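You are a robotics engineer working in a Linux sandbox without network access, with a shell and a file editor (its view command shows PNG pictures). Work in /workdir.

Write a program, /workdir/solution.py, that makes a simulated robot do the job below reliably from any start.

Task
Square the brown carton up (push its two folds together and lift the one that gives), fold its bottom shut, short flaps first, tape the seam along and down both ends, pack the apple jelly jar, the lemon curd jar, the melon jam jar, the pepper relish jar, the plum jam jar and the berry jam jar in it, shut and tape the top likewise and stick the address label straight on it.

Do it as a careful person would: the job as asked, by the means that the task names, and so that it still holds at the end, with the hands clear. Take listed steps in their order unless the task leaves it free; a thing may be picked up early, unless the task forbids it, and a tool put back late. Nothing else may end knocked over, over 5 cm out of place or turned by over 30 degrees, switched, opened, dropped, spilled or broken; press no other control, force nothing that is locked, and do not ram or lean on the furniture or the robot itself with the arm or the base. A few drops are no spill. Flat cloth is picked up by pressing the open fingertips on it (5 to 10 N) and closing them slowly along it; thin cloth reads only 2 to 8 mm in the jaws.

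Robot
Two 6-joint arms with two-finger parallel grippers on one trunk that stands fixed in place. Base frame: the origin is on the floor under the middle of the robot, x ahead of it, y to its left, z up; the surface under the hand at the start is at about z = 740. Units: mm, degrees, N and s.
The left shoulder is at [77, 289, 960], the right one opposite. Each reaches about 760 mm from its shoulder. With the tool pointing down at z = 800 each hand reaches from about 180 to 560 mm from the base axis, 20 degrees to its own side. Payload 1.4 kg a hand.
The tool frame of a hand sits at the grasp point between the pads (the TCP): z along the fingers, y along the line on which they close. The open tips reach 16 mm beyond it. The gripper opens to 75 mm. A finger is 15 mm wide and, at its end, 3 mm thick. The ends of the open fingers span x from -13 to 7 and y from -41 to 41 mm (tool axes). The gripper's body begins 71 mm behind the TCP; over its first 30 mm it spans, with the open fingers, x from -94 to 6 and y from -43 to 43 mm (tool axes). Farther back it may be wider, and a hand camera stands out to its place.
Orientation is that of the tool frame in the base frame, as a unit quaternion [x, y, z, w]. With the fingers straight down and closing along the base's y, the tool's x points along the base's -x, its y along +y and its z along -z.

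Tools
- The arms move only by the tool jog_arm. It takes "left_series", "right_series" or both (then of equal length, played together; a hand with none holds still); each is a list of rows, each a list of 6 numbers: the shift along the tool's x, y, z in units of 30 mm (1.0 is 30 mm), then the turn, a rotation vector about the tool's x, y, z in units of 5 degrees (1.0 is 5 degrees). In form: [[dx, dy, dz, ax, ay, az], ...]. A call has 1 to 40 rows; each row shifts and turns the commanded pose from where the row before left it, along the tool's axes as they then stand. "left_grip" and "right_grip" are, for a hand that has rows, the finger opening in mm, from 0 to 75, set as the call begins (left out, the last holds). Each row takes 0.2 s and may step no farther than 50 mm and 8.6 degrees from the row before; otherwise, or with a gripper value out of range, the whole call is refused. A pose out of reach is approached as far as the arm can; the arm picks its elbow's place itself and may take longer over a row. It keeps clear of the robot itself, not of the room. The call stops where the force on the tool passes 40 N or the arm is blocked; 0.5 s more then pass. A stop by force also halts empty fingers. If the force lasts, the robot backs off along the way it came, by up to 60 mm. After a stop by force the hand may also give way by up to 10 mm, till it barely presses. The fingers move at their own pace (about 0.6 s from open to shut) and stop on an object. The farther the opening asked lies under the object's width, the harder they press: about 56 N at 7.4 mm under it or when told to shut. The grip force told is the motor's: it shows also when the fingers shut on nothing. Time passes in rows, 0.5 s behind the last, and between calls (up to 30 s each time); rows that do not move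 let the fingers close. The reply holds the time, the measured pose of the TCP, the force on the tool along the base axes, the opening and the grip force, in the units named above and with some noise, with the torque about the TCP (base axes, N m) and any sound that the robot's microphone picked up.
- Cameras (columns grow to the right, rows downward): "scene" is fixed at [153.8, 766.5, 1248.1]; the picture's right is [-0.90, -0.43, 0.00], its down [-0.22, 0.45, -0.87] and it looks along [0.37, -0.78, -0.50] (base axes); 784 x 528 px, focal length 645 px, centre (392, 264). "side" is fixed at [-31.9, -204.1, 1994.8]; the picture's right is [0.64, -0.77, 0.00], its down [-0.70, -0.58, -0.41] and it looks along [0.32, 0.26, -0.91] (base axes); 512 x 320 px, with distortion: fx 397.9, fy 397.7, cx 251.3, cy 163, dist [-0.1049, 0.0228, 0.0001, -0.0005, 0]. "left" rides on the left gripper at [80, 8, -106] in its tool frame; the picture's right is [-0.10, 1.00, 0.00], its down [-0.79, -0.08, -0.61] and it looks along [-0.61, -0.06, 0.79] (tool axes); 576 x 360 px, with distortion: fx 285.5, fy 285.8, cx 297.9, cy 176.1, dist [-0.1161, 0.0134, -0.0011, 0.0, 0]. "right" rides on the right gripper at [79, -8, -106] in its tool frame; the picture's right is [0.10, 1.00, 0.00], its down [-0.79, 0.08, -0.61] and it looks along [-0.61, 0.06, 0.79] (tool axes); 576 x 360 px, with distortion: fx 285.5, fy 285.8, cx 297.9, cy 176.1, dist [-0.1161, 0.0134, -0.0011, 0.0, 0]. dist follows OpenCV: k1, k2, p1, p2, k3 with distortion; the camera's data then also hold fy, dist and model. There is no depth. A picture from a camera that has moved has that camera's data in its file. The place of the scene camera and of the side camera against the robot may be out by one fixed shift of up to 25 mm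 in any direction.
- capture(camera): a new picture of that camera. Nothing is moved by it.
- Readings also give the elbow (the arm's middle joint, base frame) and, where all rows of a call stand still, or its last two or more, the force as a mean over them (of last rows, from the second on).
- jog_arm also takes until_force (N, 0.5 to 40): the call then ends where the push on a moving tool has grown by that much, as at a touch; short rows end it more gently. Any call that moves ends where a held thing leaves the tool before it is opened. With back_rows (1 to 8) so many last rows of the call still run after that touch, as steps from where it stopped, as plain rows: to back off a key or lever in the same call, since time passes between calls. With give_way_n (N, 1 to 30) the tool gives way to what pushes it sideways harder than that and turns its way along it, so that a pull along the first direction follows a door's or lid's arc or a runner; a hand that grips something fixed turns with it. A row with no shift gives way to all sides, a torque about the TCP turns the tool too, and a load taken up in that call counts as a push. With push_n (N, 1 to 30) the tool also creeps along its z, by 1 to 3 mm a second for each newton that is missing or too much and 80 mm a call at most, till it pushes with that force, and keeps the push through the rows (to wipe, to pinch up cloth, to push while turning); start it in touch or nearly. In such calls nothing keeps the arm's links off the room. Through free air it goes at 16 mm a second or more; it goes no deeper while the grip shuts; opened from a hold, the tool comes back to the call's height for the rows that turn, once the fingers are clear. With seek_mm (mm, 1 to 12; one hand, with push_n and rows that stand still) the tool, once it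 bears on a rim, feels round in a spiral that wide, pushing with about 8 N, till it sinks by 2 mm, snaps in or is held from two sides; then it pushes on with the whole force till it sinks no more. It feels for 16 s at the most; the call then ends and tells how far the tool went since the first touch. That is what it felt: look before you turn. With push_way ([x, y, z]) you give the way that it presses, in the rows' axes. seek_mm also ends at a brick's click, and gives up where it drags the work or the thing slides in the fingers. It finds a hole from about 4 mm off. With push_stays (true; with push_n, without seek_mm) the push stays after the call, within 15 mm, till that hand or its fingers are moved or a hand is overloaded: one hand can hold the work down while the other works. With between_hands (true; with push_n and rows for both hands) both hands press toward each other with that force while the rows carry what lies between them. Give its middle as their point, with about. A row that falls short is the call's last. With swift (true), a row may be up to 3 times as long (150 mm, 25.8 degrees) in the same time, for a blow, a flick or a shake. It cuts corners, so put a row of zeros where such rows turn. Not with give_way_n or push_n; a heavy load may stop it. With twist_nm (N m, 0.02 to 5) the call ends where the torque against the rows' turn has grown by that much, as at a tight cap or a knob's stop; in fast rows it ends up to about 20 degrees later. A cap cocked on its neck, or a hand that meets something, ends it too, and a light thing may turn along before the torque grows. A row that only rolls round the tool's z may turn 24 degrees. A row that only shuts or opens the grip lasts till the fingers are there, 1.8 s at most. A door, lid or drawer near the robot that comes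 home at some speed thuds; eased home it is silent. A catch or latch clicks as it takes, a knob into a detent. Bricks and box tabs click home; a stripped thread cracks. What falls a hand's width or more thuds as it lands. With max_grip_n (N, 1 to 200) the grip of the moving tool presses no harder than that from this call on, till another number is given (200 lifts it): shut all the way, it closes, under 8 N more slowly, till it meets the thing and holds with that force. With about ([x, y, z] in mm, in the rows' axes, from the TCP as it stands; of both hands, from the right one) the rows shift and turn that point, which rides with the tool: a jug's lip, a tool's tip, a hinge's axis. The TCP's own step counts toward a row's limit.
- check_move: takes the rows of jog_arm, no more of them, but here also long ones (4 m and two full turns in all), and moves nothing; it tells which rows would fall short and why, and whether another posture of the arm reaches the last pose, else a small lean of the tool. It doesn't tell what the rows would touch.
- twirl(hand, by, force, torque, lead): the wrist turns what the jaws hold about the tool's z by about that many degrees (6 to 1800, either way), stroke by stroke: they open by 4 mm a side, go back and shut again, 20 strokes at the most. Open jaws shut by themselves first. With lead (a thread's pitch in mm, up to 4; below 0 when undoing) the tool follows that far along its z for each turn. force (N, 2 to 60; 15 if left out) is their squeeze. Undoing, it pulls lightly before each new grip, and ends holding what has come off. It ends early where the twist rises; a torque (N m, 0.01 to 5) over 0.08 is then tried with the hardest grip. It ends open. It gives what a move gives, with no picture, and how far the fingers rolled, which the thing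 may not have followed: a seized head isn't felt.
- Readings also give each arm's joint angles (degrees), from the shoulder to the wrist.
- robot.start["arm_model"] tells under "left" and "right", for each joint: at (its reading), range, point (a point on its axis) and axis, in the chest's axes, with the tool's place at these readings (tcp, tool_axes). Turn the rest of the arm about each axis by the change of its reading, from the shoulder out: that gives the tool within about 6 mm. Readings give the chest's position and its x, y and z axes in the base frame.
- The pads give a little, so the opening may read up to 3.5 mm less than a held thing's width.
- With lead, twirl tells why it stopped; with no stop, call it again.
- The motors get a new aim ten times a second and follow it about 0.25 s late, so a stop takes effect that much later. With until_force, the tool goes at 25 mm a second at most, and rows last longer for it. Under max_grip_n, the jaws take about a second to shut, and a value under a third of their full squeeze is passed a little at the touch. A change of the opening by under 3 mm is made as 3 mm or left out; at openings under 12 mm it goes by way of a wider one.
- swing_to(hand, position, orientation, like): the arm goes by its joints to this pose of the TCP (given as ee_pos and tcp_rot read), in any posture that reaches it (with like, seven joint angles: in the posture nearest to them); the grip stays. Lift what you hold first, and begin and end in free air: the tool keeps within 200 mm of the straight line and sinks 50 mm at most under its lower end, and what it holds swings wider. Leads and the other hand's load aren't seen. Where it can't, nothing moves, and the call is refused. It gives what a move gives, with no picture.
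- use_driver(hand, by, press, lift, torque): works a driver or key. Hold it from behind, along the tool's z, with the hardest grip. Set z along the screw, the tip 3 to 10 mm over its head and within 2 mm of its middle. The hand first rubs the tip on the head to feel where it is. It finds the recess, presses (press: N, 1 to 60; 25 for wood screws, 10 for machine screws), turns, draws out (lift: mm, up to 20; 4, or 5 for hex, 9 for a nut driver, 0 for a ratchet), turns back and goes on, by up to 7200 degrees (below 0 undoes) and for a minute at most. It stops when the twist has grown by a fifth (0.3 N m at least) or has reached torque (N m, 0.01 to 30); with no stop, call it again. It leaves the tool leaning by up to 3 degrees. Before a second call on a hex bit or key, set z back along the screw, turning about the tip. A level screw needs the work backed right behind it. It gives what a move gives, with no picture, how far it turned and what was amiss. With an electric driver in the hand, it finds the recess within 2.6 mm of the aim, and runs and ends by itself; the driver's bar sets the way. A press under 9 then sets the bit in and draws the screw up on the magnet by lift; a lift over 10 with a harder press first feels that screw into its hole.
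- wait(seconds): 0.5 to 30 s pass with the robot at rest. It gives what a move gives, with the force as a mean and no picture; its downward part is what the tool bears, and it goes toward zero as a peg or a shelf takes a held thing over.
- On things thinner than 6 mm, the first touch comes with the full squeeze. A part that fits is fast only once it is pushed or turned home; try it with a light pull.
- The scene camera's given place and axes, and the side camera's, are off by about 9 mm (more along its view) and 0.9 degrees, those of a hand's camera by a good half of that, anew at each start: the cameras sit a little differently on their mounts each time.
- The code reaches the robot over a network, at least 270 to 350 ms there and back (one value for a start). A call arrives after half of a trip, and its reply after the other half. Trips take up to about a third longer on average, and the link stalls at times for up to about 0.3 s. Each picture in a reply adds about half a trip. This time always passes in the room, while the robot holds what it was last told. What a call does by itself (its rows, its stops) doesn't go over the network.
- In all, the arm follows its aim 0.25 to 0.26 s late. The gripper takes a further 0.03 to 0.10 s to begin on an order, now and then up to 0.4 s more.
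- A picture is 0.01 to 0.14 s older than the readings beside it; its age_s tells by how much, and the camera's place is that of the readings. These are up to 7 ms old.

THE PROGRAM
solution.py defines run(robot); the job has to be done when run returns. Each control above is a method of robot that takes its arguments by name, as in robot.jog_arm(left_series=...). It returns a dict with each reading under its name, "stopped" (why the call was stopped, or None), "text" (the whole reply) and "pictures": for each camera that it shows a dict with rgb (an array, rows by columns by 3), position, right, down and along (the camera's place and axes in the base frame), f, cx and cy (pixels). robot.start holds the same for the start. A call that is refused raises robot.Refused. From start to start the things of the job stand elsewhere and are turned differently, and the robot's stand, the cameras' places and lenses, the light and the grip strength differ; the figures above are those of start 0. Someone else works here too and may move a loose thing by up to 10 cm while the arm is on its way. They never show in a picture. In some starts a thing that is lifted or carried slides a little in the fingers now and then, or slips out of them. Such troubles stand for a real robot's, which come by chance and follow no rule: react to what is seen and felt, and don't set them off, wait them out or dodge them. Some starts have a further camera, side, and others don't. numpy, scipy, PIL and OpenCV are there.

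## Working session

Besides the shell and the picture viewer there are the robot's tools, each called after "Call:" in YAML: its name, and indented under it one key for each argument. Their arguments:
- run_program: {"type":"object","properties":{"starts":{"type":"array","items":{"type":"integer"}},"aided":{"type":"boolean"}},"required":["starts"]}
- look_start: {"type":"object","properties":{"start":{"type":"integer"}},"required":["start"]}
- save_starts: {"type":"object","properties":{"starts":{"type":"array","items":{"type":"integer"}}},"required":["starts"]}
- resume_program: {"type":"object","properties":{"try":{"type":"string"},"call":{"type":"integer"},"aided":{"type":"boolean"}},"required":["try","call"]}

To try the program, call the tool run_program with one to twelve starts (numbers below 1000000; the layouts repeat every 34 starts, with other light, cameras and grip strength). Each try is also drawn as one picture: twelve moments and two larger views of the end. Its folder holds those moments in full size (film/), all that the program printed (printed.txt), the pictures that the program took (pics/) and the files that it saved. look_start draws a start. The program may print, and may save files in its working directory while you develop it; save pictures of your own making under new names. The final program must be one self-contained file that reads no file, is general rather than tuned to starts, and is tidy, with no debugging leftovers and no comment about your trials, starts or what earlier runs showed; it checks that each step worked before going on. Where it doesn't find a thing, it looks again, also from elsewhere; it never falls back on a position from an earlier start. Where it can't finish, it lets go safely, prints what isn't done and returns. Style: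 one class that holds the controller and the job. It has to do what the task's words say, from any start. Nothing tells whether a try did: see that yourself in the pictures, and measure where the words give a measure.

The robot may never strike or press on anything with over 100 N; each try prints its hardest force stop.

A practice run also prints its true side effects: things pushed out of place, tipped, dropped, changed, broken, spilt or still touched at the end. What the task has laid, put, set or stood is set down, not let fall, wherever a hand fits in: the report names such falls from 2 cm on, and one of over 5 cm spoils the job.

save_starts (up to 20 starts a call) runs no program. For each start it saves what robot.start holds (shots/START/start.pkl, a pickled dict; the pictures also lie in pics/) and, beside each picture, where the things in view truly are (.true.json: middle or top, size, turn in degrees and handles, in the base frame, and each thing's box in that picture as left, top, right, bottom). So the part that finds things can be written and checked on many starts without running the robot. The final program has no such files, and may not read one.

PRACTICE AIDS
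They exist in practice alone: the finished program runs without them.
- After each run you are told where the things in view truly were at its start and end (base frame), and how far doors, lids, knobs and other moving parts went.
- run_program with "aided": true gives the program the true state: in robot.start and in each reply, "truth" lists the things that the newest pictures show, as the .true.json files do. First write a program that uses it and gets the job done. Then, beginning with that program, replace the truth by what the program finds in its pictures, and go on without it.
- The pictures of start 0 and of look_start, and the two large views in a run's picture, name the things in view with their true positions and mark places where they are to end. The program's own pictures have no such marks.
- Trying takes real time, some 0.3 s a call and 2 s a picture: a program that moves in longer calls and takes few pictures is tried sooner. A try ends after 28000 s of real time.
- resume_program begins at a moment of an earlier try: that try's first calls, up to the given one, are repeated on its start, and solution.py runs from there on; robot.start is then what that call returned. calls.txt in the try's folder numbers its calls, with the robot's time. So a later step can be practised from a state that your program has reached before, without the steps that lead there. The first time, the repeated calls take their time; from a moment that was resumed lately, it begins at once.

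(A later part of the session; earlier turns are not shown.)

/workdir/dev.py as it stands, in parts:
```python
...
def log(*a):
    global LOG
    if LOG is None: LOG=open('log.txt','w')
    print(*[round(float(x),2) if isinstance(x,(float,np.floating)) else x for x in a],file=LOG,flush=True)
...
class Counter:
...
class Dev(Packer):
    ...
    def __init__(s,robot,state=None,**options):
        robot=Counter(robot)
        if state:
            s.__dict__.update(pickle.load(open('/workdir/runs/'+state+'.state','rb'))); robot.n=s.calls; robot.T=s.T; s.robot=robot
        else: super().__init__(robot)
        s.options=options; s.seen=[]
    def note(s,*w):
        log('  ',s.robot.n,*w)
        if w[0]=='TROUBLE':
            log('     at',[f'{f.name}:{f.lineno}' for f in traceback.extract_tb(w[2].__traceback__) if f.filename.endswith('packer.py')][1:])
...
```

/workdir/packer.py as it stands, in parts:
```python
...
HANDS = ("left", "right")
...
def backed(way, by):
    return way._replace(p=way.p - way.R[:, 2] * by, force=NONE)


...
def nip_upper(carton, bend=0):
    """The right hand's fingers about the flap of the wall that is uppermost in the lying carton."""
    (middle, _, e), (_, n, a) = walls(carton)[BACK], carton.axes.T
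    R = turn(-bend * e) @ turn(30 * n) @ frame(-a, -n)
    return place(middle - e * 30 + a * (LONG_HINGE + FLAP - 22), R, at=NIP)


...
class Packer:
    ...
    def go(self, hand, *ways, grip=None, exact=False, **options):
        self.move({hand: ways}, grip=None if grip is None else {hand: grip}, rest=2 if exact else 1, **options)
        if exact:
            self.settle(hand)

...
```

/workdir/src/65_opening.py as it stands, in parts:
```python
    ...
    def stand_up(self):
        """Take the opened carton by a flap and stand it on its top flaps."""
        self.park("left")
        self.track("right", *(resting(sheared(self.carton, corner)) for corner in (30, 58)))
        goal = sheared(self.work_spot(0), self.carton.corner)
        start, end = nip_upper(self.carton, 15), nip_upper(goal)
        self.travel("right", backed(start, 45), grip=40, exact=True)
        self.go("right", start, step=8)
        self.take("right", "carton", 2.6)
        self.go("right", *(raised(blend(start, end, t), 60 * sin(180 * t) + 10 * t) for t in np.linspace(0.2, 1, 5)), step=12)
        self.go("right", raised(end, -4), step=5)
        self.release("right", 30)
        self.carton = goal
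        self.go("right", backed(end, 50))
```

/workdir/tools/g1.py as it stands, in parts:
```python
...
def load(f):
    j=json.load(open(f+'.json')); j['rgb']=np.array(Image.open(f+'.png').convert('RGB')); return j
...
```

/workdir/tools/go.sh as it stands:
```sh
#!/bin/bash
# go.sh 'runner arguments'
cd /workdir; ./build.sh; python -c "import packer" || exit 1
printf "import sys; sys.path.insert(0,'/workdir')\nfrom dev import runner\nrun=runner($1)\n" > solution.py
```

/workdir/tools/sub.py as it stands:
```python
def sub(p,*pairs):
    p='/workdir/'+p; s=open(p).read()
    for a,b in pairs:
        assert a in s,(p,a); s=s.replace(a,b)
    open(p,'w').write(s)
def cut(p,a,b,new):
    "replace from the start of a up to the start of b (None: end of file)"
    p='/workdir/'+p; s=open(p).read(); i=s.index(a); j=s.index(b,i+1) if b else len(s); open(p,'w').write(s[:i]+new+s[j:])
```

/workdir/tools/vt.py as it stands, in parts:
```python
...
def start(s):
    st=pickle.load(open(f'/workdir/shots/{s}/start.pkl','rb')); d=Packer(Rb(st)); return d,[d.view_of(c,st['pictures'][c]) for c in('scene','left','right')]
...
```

```bash
cd /workdir; python - <<'EOF'
import sys; sys.path.insert(0,'tools')
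from sub import *
sub('src/65_opening.py',('self.go("right", backed(end, 50))','self.go("right", backed(end, 20), backed(nip_upper(goal, -8), 50))'))
sub('dev.py',('''        robot=Counter(robot)
        if state:''','''        robot=Counter(robot)
        if robot.start['clock']>5:
            def off(f):
                r=pickle.load(open(f,'rb'))['reading']
                return abs(r['clock']-robot.start['clock'])+sum(np.abs(np.subtract(r[h+'_ee_pos'],robot.start[h+'_ee_pos'])).sum() for h in HANDS)
            n=os.getcwd().split('_start')[1]
            f=min([f for f in glob.glob(f'/workdir/runs/*_start{n}/*.state') if int(f.split('/')[3][:3])>82],key=off); log('resumed',f,off(f)); state=f[14:-6]
        if state:'''))
EOF
tools/go.sh "upto=11,strict=True"; grep MARK runs/084*/log.txt
```

```text
runs/084_start0/log.txt:MARK 1 call 80 t 254.0
runs/084_start0/log.txt:MARK 2 call 173 t 467.4
runs/084_start0/log.txt:MARK 3 call 237 t 657.6
runs/084_start27/log.txt:MARK 1 call 79 t 240.2
runs/084_start27/log.txt:MARK 2 call 155 t 417.5
runs/084_start3/log.txt:MARK 1 call 92 t 295.5
runs/084_start3/log.txt:MARK 2 call 226 t 594.6
runs/084_start3/log.txt:MARK 3 call 423 t 1117.5
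```

Call:
resume_program:
  try: "084_start0"
  call: 237
  aided: true

```text
start 0: the program ran to its end; ended at 786 s after 47 calls; force stops 0; side effects: none; picture: runs/085_start0/film.png
truly, at the start (base frame, mm): brown carton middle [380.0, 230.0, 742.0], turned -90.0 degrees; apple jelly jar middle [265.0, -85.0, 761.0], turned -99.0 degrees; brown carton inside top [335.0, 230.0, 818.0], turned -90.0 degrees; lemon curd jar middle [234.0, -181.0, 761.0], turned -174.0 degrees; melon jam jar middle [347.0, -85.0, 761.0], turned -81.0 degrees; pepper relish jar middle [356.0, -225.0, 761.0], turned -9.0 degrees; plum jam jar middle [450.0, -66.0, 761.0], turned -143.0 degrees; berry jam jar middle [552.0, 11.0, 761.0], turned 52.0 degrees; address label middle [550.0, -160.0, 815.0], turned -90.0 degrees; brown carton back bottom flap middle [291.0, 80.0, 751.0], turned to 0.0 degrees (shut 90.0, open 0.0); brown carton back wall middle [380.0, 80.0, 751.0], turned to 178.0 degrees (shut 90.0, open 0.0); brown carton right bottom flap middle [295.0, 50.0, 744.0], turned to -0.0 degrees (shut 90.0, open 0.0); brown carton right wall middle [380.0, 50.0, 744.0], turned to 2.0 degrees (shut 90.0, open 0.0); brown carton front bottom flap middle [291.0, 230.0, 742.0], turned to 0.0 degrees (shut 90.0, open 0.0); brown carton back top flap middle [469.0, 80.0, 751.0], turned to 0.0 degrees (shut 90.0, open 0.0); brown carton left bottom flap middle [295.0, 260.0, 748.0], turned to 0.0 degrees (shut 90.0, open 0.0)
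truly, at the end (base frame, mm): brown carton middle [392.0, 44.0, 742.0], turned -59.0 degrees; apple jelly jar middle [366.0, -499.0, 761.0], turned 151.0 degrees; brown carton inside top [354.0, 21.0, 818.0], turned -59.0 degrees; lemon curd jar middle [443.0, -419.0, 761.0], turned 96.0 degrees; melon jam jar middle [363.0, -413.0, 761.0], turned -131.0 degrees; pepper relish jar middle [286.0, -572.0, 761.0], turned -38.0 degrees; plum jam jar middle [279.0, -496.0, 761.0], turned 86.0 degrees; berry jam jar middle [281.0, -402.0, 761.0], turned 62.0 degrees; address label middle [550.0, -160.0, 815.0], turned -90.0 degrees; red tape gun middle [403.0, 445.0, 769.0], turned -30.0 degrees; brown carton back bottom flap middle [374.0, -94.0, 863.0], turned to -22.9 degrees (shut 90.0, open 0.0); brown carton back wall middle [448.0, -50.0, 848.0], turned to 136.8 degrees (shut 90.0, open 0.0); brown carton left bottom flap middle [293.0, 45.0, 796.0], turned to 0.4 degrees (shut 90.0, open 0.0); brown carton right bottom flap middle [402.0, -138.0, 794.0], turned to -0.1 degrees (shut 90.0, open 0.0); brown carton front bottom flap middle [316.0, -1.0, 742.0], turned to 1.1 degrees (shut 90.0, open 0.0); brown carton left wall middle [366.0, 89.0, 796.0], turned to 43.2 degrees (shut 90.0, open 0.0)
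truly, parts that move: brown carton back bottom flap turns from 90 (shut) to 0 (open) degrees: 0 at the start, -52.4 to 0.3 on the way, -22.9 at the end; brown carton back wall turns from 90 (shut) to 0 (open) degrees: 178 at the start, 76.2 to 178 on the way, 136.8 at the end; brown carton right bottom flap turns from 90 (shut) to 0 (open) degrees: -0 at the start, -0.1 to -0 on the way, -0.1 at the end; brown carton right wall turns from 90 (shut) to 0 (open) degrees: 2 at the start, 2 to 103.8 on the way, 43.2 at the end; brown carton front bottom flap turns from 90 (shut) to 0 (open) degrees: 0 at the start, -0.1 to 1.1 on the way, 1.1 at the end; brown carton back top flap turns from 90 (shut) to 0 (open) degrees: 0 at the start, -8.8 to 0 on the way, -0.6 at the end; brown carton left bottom flap turns from 90 (shut) to 0 (open) degrees: 0 at the start, 0 to 0.4 on the way, 0.4 at the end; brown carton right top flap turns from 90 (shut) to 0 (open) degrees: -0 at the start, -0 to 1 on the way, 1 at the end
```

Call:
resume_program:
  try: "084_start27"
  call: 155
  aided: true

```text
start 27: the program ran to its end; ended at 675 s after 83 calls; force stops 0; side effects: parcel is still touched; parcel right is still touched; parcel left is still touched; picture: runs/086_start27/film.png
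truly, at the start (base frame, mm): brown carton middle [450.0, 104.0, 742.0], turned 88.0 degrees; apple jelly jar middle [413.0, -56.0, 761.0], turned 150.0 degrees; brown carton inside top [494.0, 102.0, 818.0], turned 88.0 degrees; lemon curd jar middle [355.0, -156.0, 761.0], turned 151.0 degrees; melon jam jar middle [596.0, -39.0, 761.0], turned -21.0 degrees; pepper relish jar middle [462.0, -175.0, 761.0], turned -93.0 degrees; plum jam jar middle [500.0, -88.0, 761.0], turned 7.0 degrees; berry jam jar middle [565.0, -219.0, 761.0], turned -92.0 degrees; address label middle [646.0, -159.0, 815.0], turned -87.0 degrees; brown carton left top flap middle [364.0, 77.0, 748.0], turned to 0.0 degrees (shut 90.0, open 0.0); brown carton front top flap middle [361.0, 108.0, 742.0], turned to 0.0 degrees (shut 90.0, open 0.0); brown carton left wall middle [449.0, 74.0, 748.0], turned to 2.0 degrees (shut 90.0, open 0.0); brown carton back top flap middle [367.0, 257.0, 751.0], turned to 0.0 degrees (shut 90.0, open 0.0); brown carton right top flap middle [372.0, 287.0, 744.0], turned to -0.0 degrees (shut 90.0, open 0.0); brown carton back wall middle [456.0, 254.0, 751.0], turned to 178.0 degrees (shut 90.0, open 0.0); brown carton left bottom flap middle [533.0, 71.0, 748.0], turned to 0.0 degrees (shut 90.0, open 0.0)
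truly, at the end (base frame, mm): brown carton middle [490.0, 180.0, 742.0], turned -90.0 degrees; apple jelly jar middle [332.0, -579.0, 761.0], turned 46.0 degrees; brown carton inside top [445.0, 180.0, 819.0], turned -90.0 degrees; lemon curd jar middle [419.0, -577.0, 761.0], turned 161.0 degrees; melon jam jar middle [551.0, -163.0, 761.0], turned 148.0 degrees; pepper relish jar middle [417.0, -492.0, 761.0], turned 78.0 degrees; plum jam jar middle [415.0, -407.0, 761.0], turned 27.0 degrees; berry jam jar middle [330.0, -489.0, 761.0], turned -163.0 degrees; address label middle [646.0, -159.0, 815.0], turned -87.0 degrees; brown carton left wall middle [490.0, 211.0, 748.0], turned to 2.0 degrees (shut 90.0, open 0.0); brown carton right wall middle [490.0, 0.0, 744.0], turned to 2.0 degrees (shut 90.0, open 0.0); brown carton left bottom flap middle [405.0, 210.0, 748.0], turned to 0.0 degrees (shut 90.0, open 0.0); brown carton right bottom flap middle [405.0, 0.0, 744.0], turned to 0.1 degrees (shut 90.0, open 0.0); brown carton back wall middle [490.0, 31.0, 751.0], turned to 178.0 degrees (shut 90.0, open 0.0); brown carton left top flap middle [575.0, 211.0, 748.0], turned to 0.2 degrees (shut 90.0, open 0.0); brown carton front bottom flap middle [401.0, 180.0, 742.0], turned to 0.1 degrees (shut 90.0, open 0.0)
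truly, parts that move: brown carton left top flap turns from 90 (shut) to 0 (open) degrees: 0 at the start, 0 to 0.4 on the way, 0.2 at the end; brown carton front top flap turns from 90 (shut) to 0 (open) degrees: 0 at the start, 0 to 0.1 on the way, 0 at the end; brown carton left wall turns from 90 (shut) to 0 (open) degrees: 2 at the start, 2 to 2 on the way, 2 at the end; brown carton back top flap turns from 90 (shut) to 0 (open) degrees: 0 at the start, 0 to 0.7 on the way, 0.4 at the end; brown carton right top flap turns from 90 (shut) to 0 (open) degrees: -0 at the start, -0.3 to -0 on the way, 0 at the end; brown carton back wall turns from 90 (shut) to 0 (open) degrees: 178 at the start, 178 to 178 on the way, 178 at the end; brown carton left bottom flap turns from 90 (shut) to 0 (open) degrees: 0 at the start, 0 to 0 on the way, 0 at the end; brown carton back bottom flap turns from 90 (shut) to 0 (open) degrees: 0 at the start, 0 to 0.6 on the way, 0.3 at the end
```

```bash
cd /workdir; ls; wc -l src/*.py
```

```text
__pycache__
build.sh
dev.py
exp1.py
lib.py
old
packer.py
pics
runs
shots
solution.py
src
start0
tmp
tools
vis.py
   183 src/10_geometry.py
    28 src/20_model.py
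    99 src/30_shapes.py
   120 src/33_things.py
   240 src/36_vision.py
    23 src/38_kinds.py
   193 src/39_poses.py
   249 src/40_motion.py
   240 src/50_seeing.py
    54 src/55_watching.py
   143 src/60_jars.py
    98 src/65_opening.py
   178 src/70_shutting.py
   124 src/75_turning.py
    61 src/80_job.py
  2033 total
```

```bash
cd /workdir; cat runs/085_start0/log.txt | cut -c1-260 | tail -60; echo ------; cat runs/086_start27/log.txt | cut -c1-260 | tail -60
```

```text
resumed /workdir/runs/084_start0/3.state 0.6
== 3 stand the carton up
   242 carton 36 0.81
   E 242 track [479.2  92.6 794.7] yaw 1.0 corner 43 [1.4 6.6 4.  1.8]
   T track [480.4  93.1 795.1] yaw 1.2 tilt 0 corner 42 bb=0 bt=0 lb=0 rb=0
   248 take right carton 2.6 miss [2.5 2.3 2.9]
   T end [416.9  -1.6 794.9] yaw 31.2 tilt 0 corner 43 bb=-23 bt=-1 rb=0 rt=1
   cpu 7.55
MARK 4 call 254 t 710.7
== 4 lay the tape gun ready
   258 gun 0.81 0.85
   258 locate gun 36 True [403.5 455.5   5.8] moved [ 0.5  2.5 -2.2] err [4.2 1.7 0.6]
   261 gun 0.74 0.89
   261 locate gun 24 True [405.1 454.8   4.7] moved [ 1.6 -0.7 -1.1] err [ 5.8  1.  -0.5]
   263 take left gun 21.8 miss [-2.6 -1.  -0.8]
   T end [417.   -1.  795.5] yaw 31.1 tilt 0 corner 43 bb=-23 lt=0 rb=0
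   cpu 7.1
MARK 5 call 271 t 757.0
== 5 fold the bottom's right flap
   275 carton 36 0.12
   275 carton 120 0.17
   279 carton 36 0.13
   279 carton 120 0.2
   283 carton 36 0.15
   283 carton 120 0.21
   E 283 track [375.7 -75.3 866.5] yaw 0.0 corner 43 [0. 0. 0. 0.]
   T track [416.9  -0.7 795.4] yaw 31.0 tilt 0 corner 43 bb=-23 fb=1 lb=0 rb=0
   283 TROUBLE fold the bottom's right flap cannot make out how the carton stands
     at ['<lambda>:1978', 'fold_short_flap:1682', 'track:1429']
   T trouble [416.9  -0.7 795.4] yaw 31.0 tilt 0 corner 43 bb=-23 fb=1 lb=0 rb=0
------
resumed /workdir/runs/084_start27/2.state 0.7
== 2 square the carton up
   159 flat 0.66 0.93
   159 locate flat 36 True [447.3 177.9 177.8] moved [ 0.1  0.1 -0.1] err [-0.3 -0.  -0.2]
   165 feel {'left': -0.2, 'right': -3.6}
   173 flat 0.58 0.86
   173 locate flat 36 True [445.8  43.1 122.1] moved [ 8.3 -5.   6.8] err [1.5 0.4 0.2]
   179 feel {'left': -1.8, 'right': -5.4}
   187 flat 0.67 0.93
   187 locate flat 36 True [455.1  63.6  62.9] moved [-3.4 -9.1  4.3] err [ 0.4  0.7 -0.1]
   193 feel {'left': 0.4, 'right': -5.7}
   201 flat 0.66 0.95
   201 locate flat 36 True [478.3  88.4   6.8] moved [  8.3 -11.6   6.8] err [-1.6  1.9 -0.1]
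   207 feel {'left': -0.8, 'right': -2.8}
   215 flat 0.69 0.93
   215 locate flat 36 True [481.6 104.8   0.5] moved [11.6  4.8  0.5] err [-0.3  1.9  0.5]
   222 feel {'left': -2.5, 'right': -5.8}
   225 feel {'left': 4.3, 'right': -0.7}
   237 TROUBLE square the carton up the carton's fold does not give
     at ['square_up:1642']
   T trouble [484.9 104.5 747.1] yaw 0.0 tilt 1 corner 2 bb=0 fb=0 lb=0 lt=0 rb=0
```

```bash
cd /workdir; cat src/10_geometry.py src/20_model.py src/30_shapes.py src/33_things.py
```

```text
"""Erect a flat carton, tape its bottom, pack six jars in it, tape its top and label it."""
import re
from collections import namedtuple
from contextlib import suppress
from functools import lru_cache
from itertools import product, takewhile

import cv2
import numpy as np
from scipy import ndimage
from scipy.optimize import least_squares
from scipy.sparse.csgraph import dijkstra
from scipy.spatial.transform import Rotation

# ---------------------------------------------------------------- the robot (mm, degrees, N)

HANDS = ("left", "right")
OTHER = {"left": "right", "right": "left"}
SIDE = {"left": 1, "right": -1}
LOW = np.array([-148.0, -88, 2, -88, 2, -118])
HIGH = np.array([173.0, 118, 175, 88, 178, 118])
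UPPER_ARM, WRIST_LINK = 264.0, 74.0
FOREARM = np.array([245.0, 0, 60])
HAND_OFFSET = np.array([44.0, 0, 166.3])
FLANGE = np.array([[0.0, 0, 1], [0, 1, 0], [-1, 0, 0]])
GIVE = np.degrees(1 / np.array([80.0, 80, 80, 10, 10, 10]))  # servo give, degrees per N m
FRICTION = np.array([0.35, 0.9, 1.0, 1.0, 0.65, 0.6])  # how far a joint rests short of its aim
# What the motors do not read: the links' give to a push and to their weight, in degrees per N m,
# and the gears' play, which goes with the load or else against the motion.
FLEX = np.array([0.09, 0.08, 0.08, 0.2, 0.2, 0.2])
SAG = np.array([0, 0.03, 0, 0.26, 0, 0])
LASH = np.array([0, 0.15, 0.15, 0.13, 0.14, 0.09])
PLAY = np.array([0.15, 0.06, 0.01, 0.01, 0.06, 0.07])
LINK_MASS = (1.4, 1.0, 0.45, 0.4, 0.7)
TIP = np.array([-3.0, 0, 16])
DOWN = np.diag([-1.0, 1, -1])
X, Y, Z = np.eye(3)
NONE = np.zeros(3)

# A point of a path: the TCP's pose, and the force that the hand exerts at a point of the tool.
Way = namedtuple("Way", "p R force at", defaults=(NONE, TIP))


def vec(*values):
    return np.array(values, float)


def unit(v):
    v = np.asarray(v, float)
    return v / np.linalg.norm(v, axis=-1, keepdims=True)


def cross(a, b):
    return np.array([a[1] * b[2] - a[2] * b[1], a[2] * b[0] - a[0] * b[2], a[0] * b[1] - a[1] * b[0]])


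def cos(angle):
    return np.cos(np.radians(angle))


def sin(angle):
    return np.sin(np.radians(angle))


def atan(y, x):
    return np.degrees(np.arctan2(y, x))


def wrap(angle, period=360):
    return (angle + period / 2) % period - period / 2


def rx(angle):
    c, s = cos(angle), sin(angle)
    return np.array([[1, 0, 0], [0, c, -s], [0, s, c]])


def ry(angle):
    c, s = cos(angle), sin(angle)
    return np.array([[c, 0, s], [0, 1, 0], [-s, 0, c]])


def rz(angle):
    c, s = cos(angle), sin(angle)
    return np.array([[c, -s, 0], [s, c, 0], [0, 0, 1]])


def turn(rotation_vector):
    return cv2.Rodrigues(np.radians(np.asarray(rotation_vector, float)))[0]


def turn_of(R):
    return np.degrees(Rotation.from_matrix(R).as_rotvec())


def frame(z, y):
    """The axes whose z is given and whose y is as near as may be to the given one."""
    z = unit(z)
    y = unit(y - z * (z @ y))
    return np.column_stack([cross(y, z), y, z])


def lean(azimuth, tilt, roll=0):
    """The axes of a tool that points down, tilted toward an azimuth, with its camera behind it."""
    return rz(azimuth) @ ry(-tilt) @ DOWN @ rz(roll)


def place(point, R, force=NONE, at=TIP):
    """The way point that brings the tool's point `at` to `point`."""
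    at = np.asarray(at, float)
    return Way(np.asarray(point, float) - R @ at, R, np.asarray(force, float), at)


def blend(a, b, t):
    """Between two way points, with the second one's tool point on a straight line."""
    R = a.R @ turn(turn_of(a.R.T @ b.R) * t)
    point = (1 - t) * (a.p + a.R @ b.at) + t * (b.p + b.R @ b.at)
    return place(point, R, (1 - t) * a.force + t * b.force, b.at)


def shoulder(hand):
    return vec(60, 300 * SIDE[hand], 960)


def chain(hand, q):
    """The TCP's pose, and a point on each joint's axis with that axis."""
    s = SIDE[hand]
    R1 = rz(-s * q[0])
    p2 = shoulder(hand) + 20 * R1[:, 0]
    p3 = p2 + UPPER_ARM * (R1 @ ry(q[1]))[:, 2]
    p4 = p3 + R1 @ ry(q[1] + q[2] - 90) @ FOREARM
    R4 = R1 @ ry(q[1] + q[2] + q[3] - 90)
    p5 = p4 + WRIST_LINK * R4[:, 0]
    R5 = R4 @ rz(s * (q[4] - 90))
    R = R5 @ rx(-s * q[5]) @ FLANGE
    points = np.array([shoulder(hand), p2, p3, p4, p5, p5])
    axes = np.array([-s * Z, R1[:, 1], R1[:, 1], R1[:, 1], s * R4[:, 2], -s * R5[:, 0]])
    return p5 + R @ HAND_OFFSET, R, points, axes


def forward(hand, q):
    return chain(hand, q)[:2]


def inverse(hand, p, R):
    """Joint angles for a pose, and how many degrees are left to the nearest limit."""
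    s = SIDE[hand]
    w = p - R @ HAND_OFFSET - shoulder(hand)
    azimuth = atan(w[1], w[0])
    R1 = rz(azimuth)
    z = R1.T @ R[:, 2]
    yaw = np.degrees(np.arcsin(np.clip(z[1], -1, 1)))
    pitch = wrap(atan(-z[2], z[0]) - 60) + 60
    out = np.hypot(w[0], w[1]) - 20 - WRIST_LINK * cos(pitch)
    up = w[2] + WRIST_LINK * sin(pitch)
    a, b = UPPER_ARM, np.linalg.norm(FOREARM)
    beyond = np.hypot(out, up) - a - b
    d = np.clip(np.hypot(out, up), 20, a + b - 1e-6)
    q2 = atan(out, up) - np.degrees(np.arccos(np.clip((a * a + d * d - b * b) / (2 * a * d), -1, 1)))
    bend = 180 - np.degrees(np.arccos(np.clip((a * a + b * b - d * d) / (2 * a * b), -1, 1)))
    q3 = bend + atan(FOREARM[2], FOREARM[0])
    M = (R1 @ ry(pitch) @ rz(yaw)).T @ R @ FLANGE.T
    q = vec(-s * azimuth, q2, q3, pitch - q2 - q3 + 90, 90 + s * yaw, -s * atan(M[2, 1], M[1, 1]))
    stretch = (bend - 10) / 2 if beyond < 0 else -5 - beyond
    return q, min((q - LOW).min(), (HIGH - q).min(), stretch)


def torques(hand, q, force, at):
    """Joint torques (N m) with which the arm exerts a force at a point of its tool."""
    p, R, points, axes = chain(hand, q)
    return (np.cross(p + R @ at - points, force) * axes).sum(1) / 1000


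def weight_torques(hand, q):
    """Joint torques (N m) that the arm's own weight puts on it."""
    _, R, points, axes = chain(hand, q)
    middles = (points[1:4] + points[2:5]) / 2
    centres = np.vstack([middles, points[4], points[4] + R @ vec(5, 0, 70)])
    arms = centres[None] - points[:, None]
    moments = arms[..., 0] * axes[:, 1:2] - arms[..., 1] * axes[:, 0:1]
    return (np.triu(np.ones((6, 6)))[:, 1:] * moments) @ LINK_MASS * 9.81e-3




def droop(hand, q, effort):
    """How far the links stand from their motors under their weight and the torques that they exert."""
    weight = weight_torques(hand, q)
    return SAG * weight - FLEX * effort + LASH * np.tanh((weight - effort) / 0.05)


# What a start leaves unknown about an arm: its joints' zeros, the place and the tilt of its foot,
# and the place and the turn of its camera.
OFFSET, FOOT, TILT, MOUNT = slice(0, 6), slice(6, 9), slice(9, 12), slice(12, 18)
ARM_SPREAD = np.r_[1.2, 1.5, 1.5, 2.5, 1.7, 2.2, [6.0] * 3, 0.4, 0.4, 0, [5.0] * 3, [0.5] * 3]
SCENE_SPREAD = vec(15, 15, 15, 0.8, 0.8, 0.8)
# The edges that outline the tip of an open finger in its hand's camera, in tool axes.
FINGER_EDGES = vec([[5, 37.5, 16.2], [-4, 37.5, 15.6]], [[-4, 37.5, 15.6], [-11, 37.5, 8.8]],
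                   [[6.2, 40.5, 13.5], [6.2, 44.7, -8.5]])
FINGERS = np.array([FINGER_EDGES * (1, -1, 1), FINGER_EDGES])


def true_pose(hand, q, error):
    (p, R), tilt = forward(hand, q + error[OFFSET]), turn(error[TILT])
    return shoulder(hand) + error[FOOT] + tilt @ (p - shoulder(hand)), tilt @ R


def true_inverse(hand, p, R, error):
    tilt = turn(error[TILT])
    q = inverse(hand, shoulder(hand) + tilt.T @ (p - shoulder(hand) - error[FOOT]), tilt.T @ R)[0]
    return q - error[OFFSET]


# ---------------------------------------------------------------- shapes, to keep clear of things

Block = namedtuple("Block", "centre axes half")
TABLE = 740.0
CLEAR = 25.0
ROBOT_BODY = [Block(vec(0, 0, 795), np.eye(3), vec(172, 430, 60)), Block(vec(-50, 0, 1200), np.eye(3), vec(70, 70, 400))]
ROBOT_BODY += [Block(shoulder(hand) - 40 * Z, np.eye(3), vec(50, 50, 80)) for hand in HANDS]
TABLE_TOP = Block(vec(500, 0, TABLE - 500), np.eye(3), vec(2000, 2000, 500))


def hand_balls(hand, opening):
    """Balls (x, y, z, radius) that fill the fingers, the gripper and the camera, in tool axes."""
    finger = [(-3, 1, 9, 8), (-5, 3, -8, 10), (-7, 5, -28, 13), (-28, 6, -38, 12), (-8, 8, -48, 14),
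              (-50, 8, -54, 13), (-10, 24, -68, 16), (-44, 22, -68, 16), (-78, 22, -68, 16)]
    balls = [(x, s * (opening / 2 + y), z, r) for x, y, z, r in finger for s in (-1, 1)]
    balls += [(x, y, -87, 21) for x in (-14, -44, -74) for y in (-24, 24)]
    side = 8 * SIDE[hand]
    return np.array(balls + [(-44, 0, -120, 32), (-44, 0, -160, 34), (12, side, -135, 14),
                             (45, side, -128, 12), (80, side, -115, 22)], float)


def moved(balls, p, R):
    return np.column_stack([p + balls[:, :3] @ R.T, balls[:, 3]])


def arm_balls(hand, q, balls):
    """The hand's balls and the arm's in the base frame."""
    p, R, points, axes = chain(hand, q)
    links = [points[4] + SIDE[hand] * axes[4] * 50, points[3], (points[3] + points[4]) / 2]
    links += list(np.linspace(points[3], points[2], 7)[1:]) + list(np.linspace(points[2], points[1], 6)[1:-1])
    return np.vstack([moved(balls, p, R), np.column_stack([links, np.full(len(links), 37.0)])])


def gap(a, b):
    """The least distance between two sets of balls."""
    return (np.linalg.norm(a[:, None, :3] - b[:, :3], axis=2) - a[:, None, 3] - b[:, 3]).min()


def stacked(blocks):
    return [np.array(part) for part in zip(*blocks)]


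def block_gap(balls, stack):
    """The least distance between balls and stacked blocks."""
    centres, axes, halves = stack
    out = np.abs((balls[None, :, :3] - centres[:, None]) @ axes) - halves[:, None]
    return (np.linalg.norm(np.maximum(out, 0), axis=2) + np.minimum(out.max(2), 0) - balls[:, 3]).min()


def hits(eye, points, blocks):
    """Which rays from an eye through points meet a block."""
    centres, axes, halves = stacked(blocks)
    start, along = (eye - centres)[:, None] @ axes, (points - eye) @ axes + 1e-9
    middle, half = -start / along, halves[:, None] / np.abs(along)
    return ((middle - half).max(2) < (middle + half).min(2)).any(0)


def standing(place_on_table, yaw, size):
    """A block that stands on the table."""
    return Block(vec(*place_on_table[:2], TABLE + size[2] / 2), rz(yaw), vec(*size) / 2)


def route(start, goal, clearance, extra):
    """Joint waypoints of a short path between two postures that keeps CLEAR, or less near its
    ends where they have less. `extra` are postures worth passing through."""
    weights = vec(1, 1, 1, 0.5, 0.5, 0.3)
    ends = [(q, clearance(q) - 2) for q in (start, goal)]

    def free(q, need):
        return clearance(q) >= min(need, *(c + np.linalg.norm((q - end) * weights) for end, c in ends))

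    def passable(a, b, need):
        count = 2 + int(np.linalg.norm((b - a) * weights) / 2)
        return all(free(a + (b - a) * t, need) for t in rng.permutation(np.linspace(0, 1, count + 1)[1:-1]))

    rng = np.random.default_rng(0)
    for need, samples in ((CLEAR, 0), (CLEAR, 80), (CLEAR / 2, 160), (3, 240)):
        drawn = [start + (goal - start) * np.clip(rng.uniform(-0.3, 1.3), 0, 1)
                 + rng.normal(size=6) * rng.uniform(3, 25) for _ in range(samples)]
        nodes = np.array([start, goal] + [q for q in np.clip(extra + drawn, LOW + 4, HIGH - 4) if free(q, need)])
        cost = np.linalg.norm((nodes[:, None] - nodes) * weights, axis=2) + 5
        known = set()
        for _ in range(400):
            before = dijkstra(cost, indices=1, return_predecessors=True)[1]
            if before[0] < 0:
                break
            path = [0]
            while path[-1] != 1:
                path.append(before[path[-1]])
            for a, b in zip(path, path[1:]):
                if (a, b) not in known and not passable(nodes[a], nodes[b], need):
                    cost[a, b] = cost[b, a] = 0
                    break
                known.add((a, b))
            else:
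                return nodes[path]
    return None


# ---------------------------------------------------------------- the things

# A shape is a set of points on a thing's edges with the edges' directions. If it has blocks, what
# counts of it in a picture is their silhouette; else it is a level outline that runs anticlockwise.
Shape = namedtuple("Shape", "points along blocks", defaults=((),))

LONG, SHORT, CARD, FLAP = 210.0, 150.0, 4.0, 75.0
LONG_HINGE, SHORT_HINGE = 51.5, 47.5  # from the middle of the walls, along the carton's axis
JAR_TOP, JAR_WEIGHT = TABLE + 43, 2.7
LABEL_SIZE, LABEL_HEIGHT = vec(114, 76), TABLE + 75

# The carton's axes run to the right along the front wall, across to the back wall, and along the
# walls' creases to the end that is worked on. `corner` is the angle between the front and the left
# wall; `upper` and `lower` tell how far the flaps of that end and of the other one are folded in.
Carton = namedtuple("Carton", "centre axes corner upper lower")
LEFT, RIGHT, FRONT, BACK = range(4)


def walls(carton):
    """For the left, right, front and back wall: its middle, its outward and its level direction."""
    e, n, _ = carton.axes.T
    side, out = e * cos(carton.corner) + n * sin(carton.corner), e * sin(carton.corner) - n * cos(carton.corner)
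    return [(carton.centre + to + outward * CARD / 2, outward, level) for to, outward, level in
            ((-e * LONG / 2, -out, side), (e * LONG / 2, out, side), (-side * SHORT / 2, -n, e), (side * SHORT / 2, n, e))]


def carton_blocks(carton):
    blocks, axis = [], carton.axes[:, 2]
    for k, (middle, out, level) in enumerate(walls(carton)):
        half, hinge = ((SHORT / 2, SHORT_HINGE), (LONG / 2, LONG_HINGE))[k // 2]
        blocks.append(Block(middle, np.column_stack([level, axis, out]), vec(half - 1, hinge, CARD / 2)))
        for end, fold in ((axis, carton.upper[k]), (-axis, carton.lower[k])):
            up, face = end * cos(fold) - out * sin(fold), out * cos(fold) + end * sin(fold)
            blocks.append(Block(middle + end * hinge + up * FLAP / 2, np.column_stack([level, up, face]),
                                vec(half - 3, FLAP / 2, CARD / 2)))
    return blocks


def resting(carton):
    """The carton raised or lowered till it rests on the table."""
    lowest = min(b.centre[2] - np.abs(b.axes[2]) @ b.half for b in carton_blocks(carton))
    return carton._replace(centre=carton.centre + Z * (TABLE - lowest))


def flat_carton(x, y, yaw):
    """The flat carton; at yaw 0 its bottom flaps point to the robot."""
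    return resting(Carton(vec(x, y, 0), rz(yaw) @ np.column_stack([-Y, Z, -X]), 2.0, np.zeros(4), np.zeros(4)))


def upright(x, y, yaw=0, upper=0, lower=0):
    """The squared carton with an end up; at yaw 0 its front wall faces the robot."""
    axes = rz(yaw) @ np.column_stack([-Y, X, Z])
    return resting(Carton(vec(x, y, 0), axes, 90.0, np.zeros(4) + upper, np.zeros(4) + lower))


def changed(carton, change):
    """The carton shifted in x and y, turned, sheared, and with its upper flaps folded further."""
    return resting(Carton(carton.centre + vec(*change[:2], 0), rz(change[2]) @ carton.axes,
                          carton.corner + change[3], carton.upper + change[4:8], carton.lower))


def block_shape(blocks, spacing=18):
    """Blocks with points along their edges, but for the short ones."""
    edges = [line(*(b.centre + b.axes @ (b.half * np.roll((end, u, v), k)) for end in (-1, 1)), spacing)
             for b in blocks for k in range(3) if b.half[k] > 5 for u in (-1, 1) for v in (-1, 1)]
    return joined(*edges)._replace(blocks=tuple(blocks))


def drum(centre, radius, half_height, count=3):
    """Blocks that make up an upright cylinder."""
    half = vec(radius, radius * np.tan(np.pi / 2 / count), half_height)
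    return tuple(Block(centre, rz(k * 180 / count), half) for k in range(count))


def circle(centre, radius, count=24):
    angles = np.arange(count) * 360 / count
    out = np.column_stack([cos(angles), sin(angles), 0 * angles])
    return Shape(centre + radius * out, np.cross(Z, out))


def rectangle(centre, size, spacing=10):
    corners = vec([1, 1, 0], [-1, 1, 0], [-1, -1, 0], [1, -1, 0], [1, 1, 0]) * (*size, 0) / 2 + centre
    return joined(*(line(a, b, spacing) for a, b in zip(corners, corners[1:])))


def line(a, b, spacing=10):
    points = np.linspace(a, b, 3 + int(np.linalg.norm(b - a) / spacing + 0.01))[1:-1]
    return Shape(points, np.tile(unit(b - a), (len(points), 1)))


def joined(*shapes):
    points, along, blocks = zip(*shapes)
    return Shape(np.vstack(points), np.vstack(along), sum(blocks, ()))


def placed_blocks(blocks, p, R):
    return tuple(Block(p + R @ b.centre, R @ b.axes, b.half) for b in blocks)


def posed(shape, p, R):
    return Shape(p + shape.points @ R.T, shape.along @ R.T, placed_blocks(shape.blocks, p, R))


def placed(shape, x, y, yaw=0):
    return posed(shape, vec(x, y, 0), rz(yaw))


def mirrored(shape):
    """A level outline together with its mirror image in the plane x = 0."""
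    return joined(shape, Shape(shape.points * (-1, 1, 1), shape.along * (1, -1, -1)))


# The lit upper face of the flat carton at yaw 0, and the slits between the flaps of its upper layer.
FLAT_OUTLINE = mirrored(joined(*(line(vec(*a), vec(*b), 8) for a, b in (
    ((0, -181.2, 752), (50, -181.2, 752)), ((56, -177.3, 753), (124, -177.3, 753)),
    ((126.6, -174, 753), (126.6, 24, 753)), ((126.2, 36, 745), (126.2, 174, 745)),
    ((120, 177.3, 747.7), (56, 177.3, 747.7)), ((50, 181.2, 746.5), (0, 181.2, 746.5))))))
FLAT_SLITS = mirrored(line(vec(58, 30, 752), vec(118, 30, 752), 5))
```

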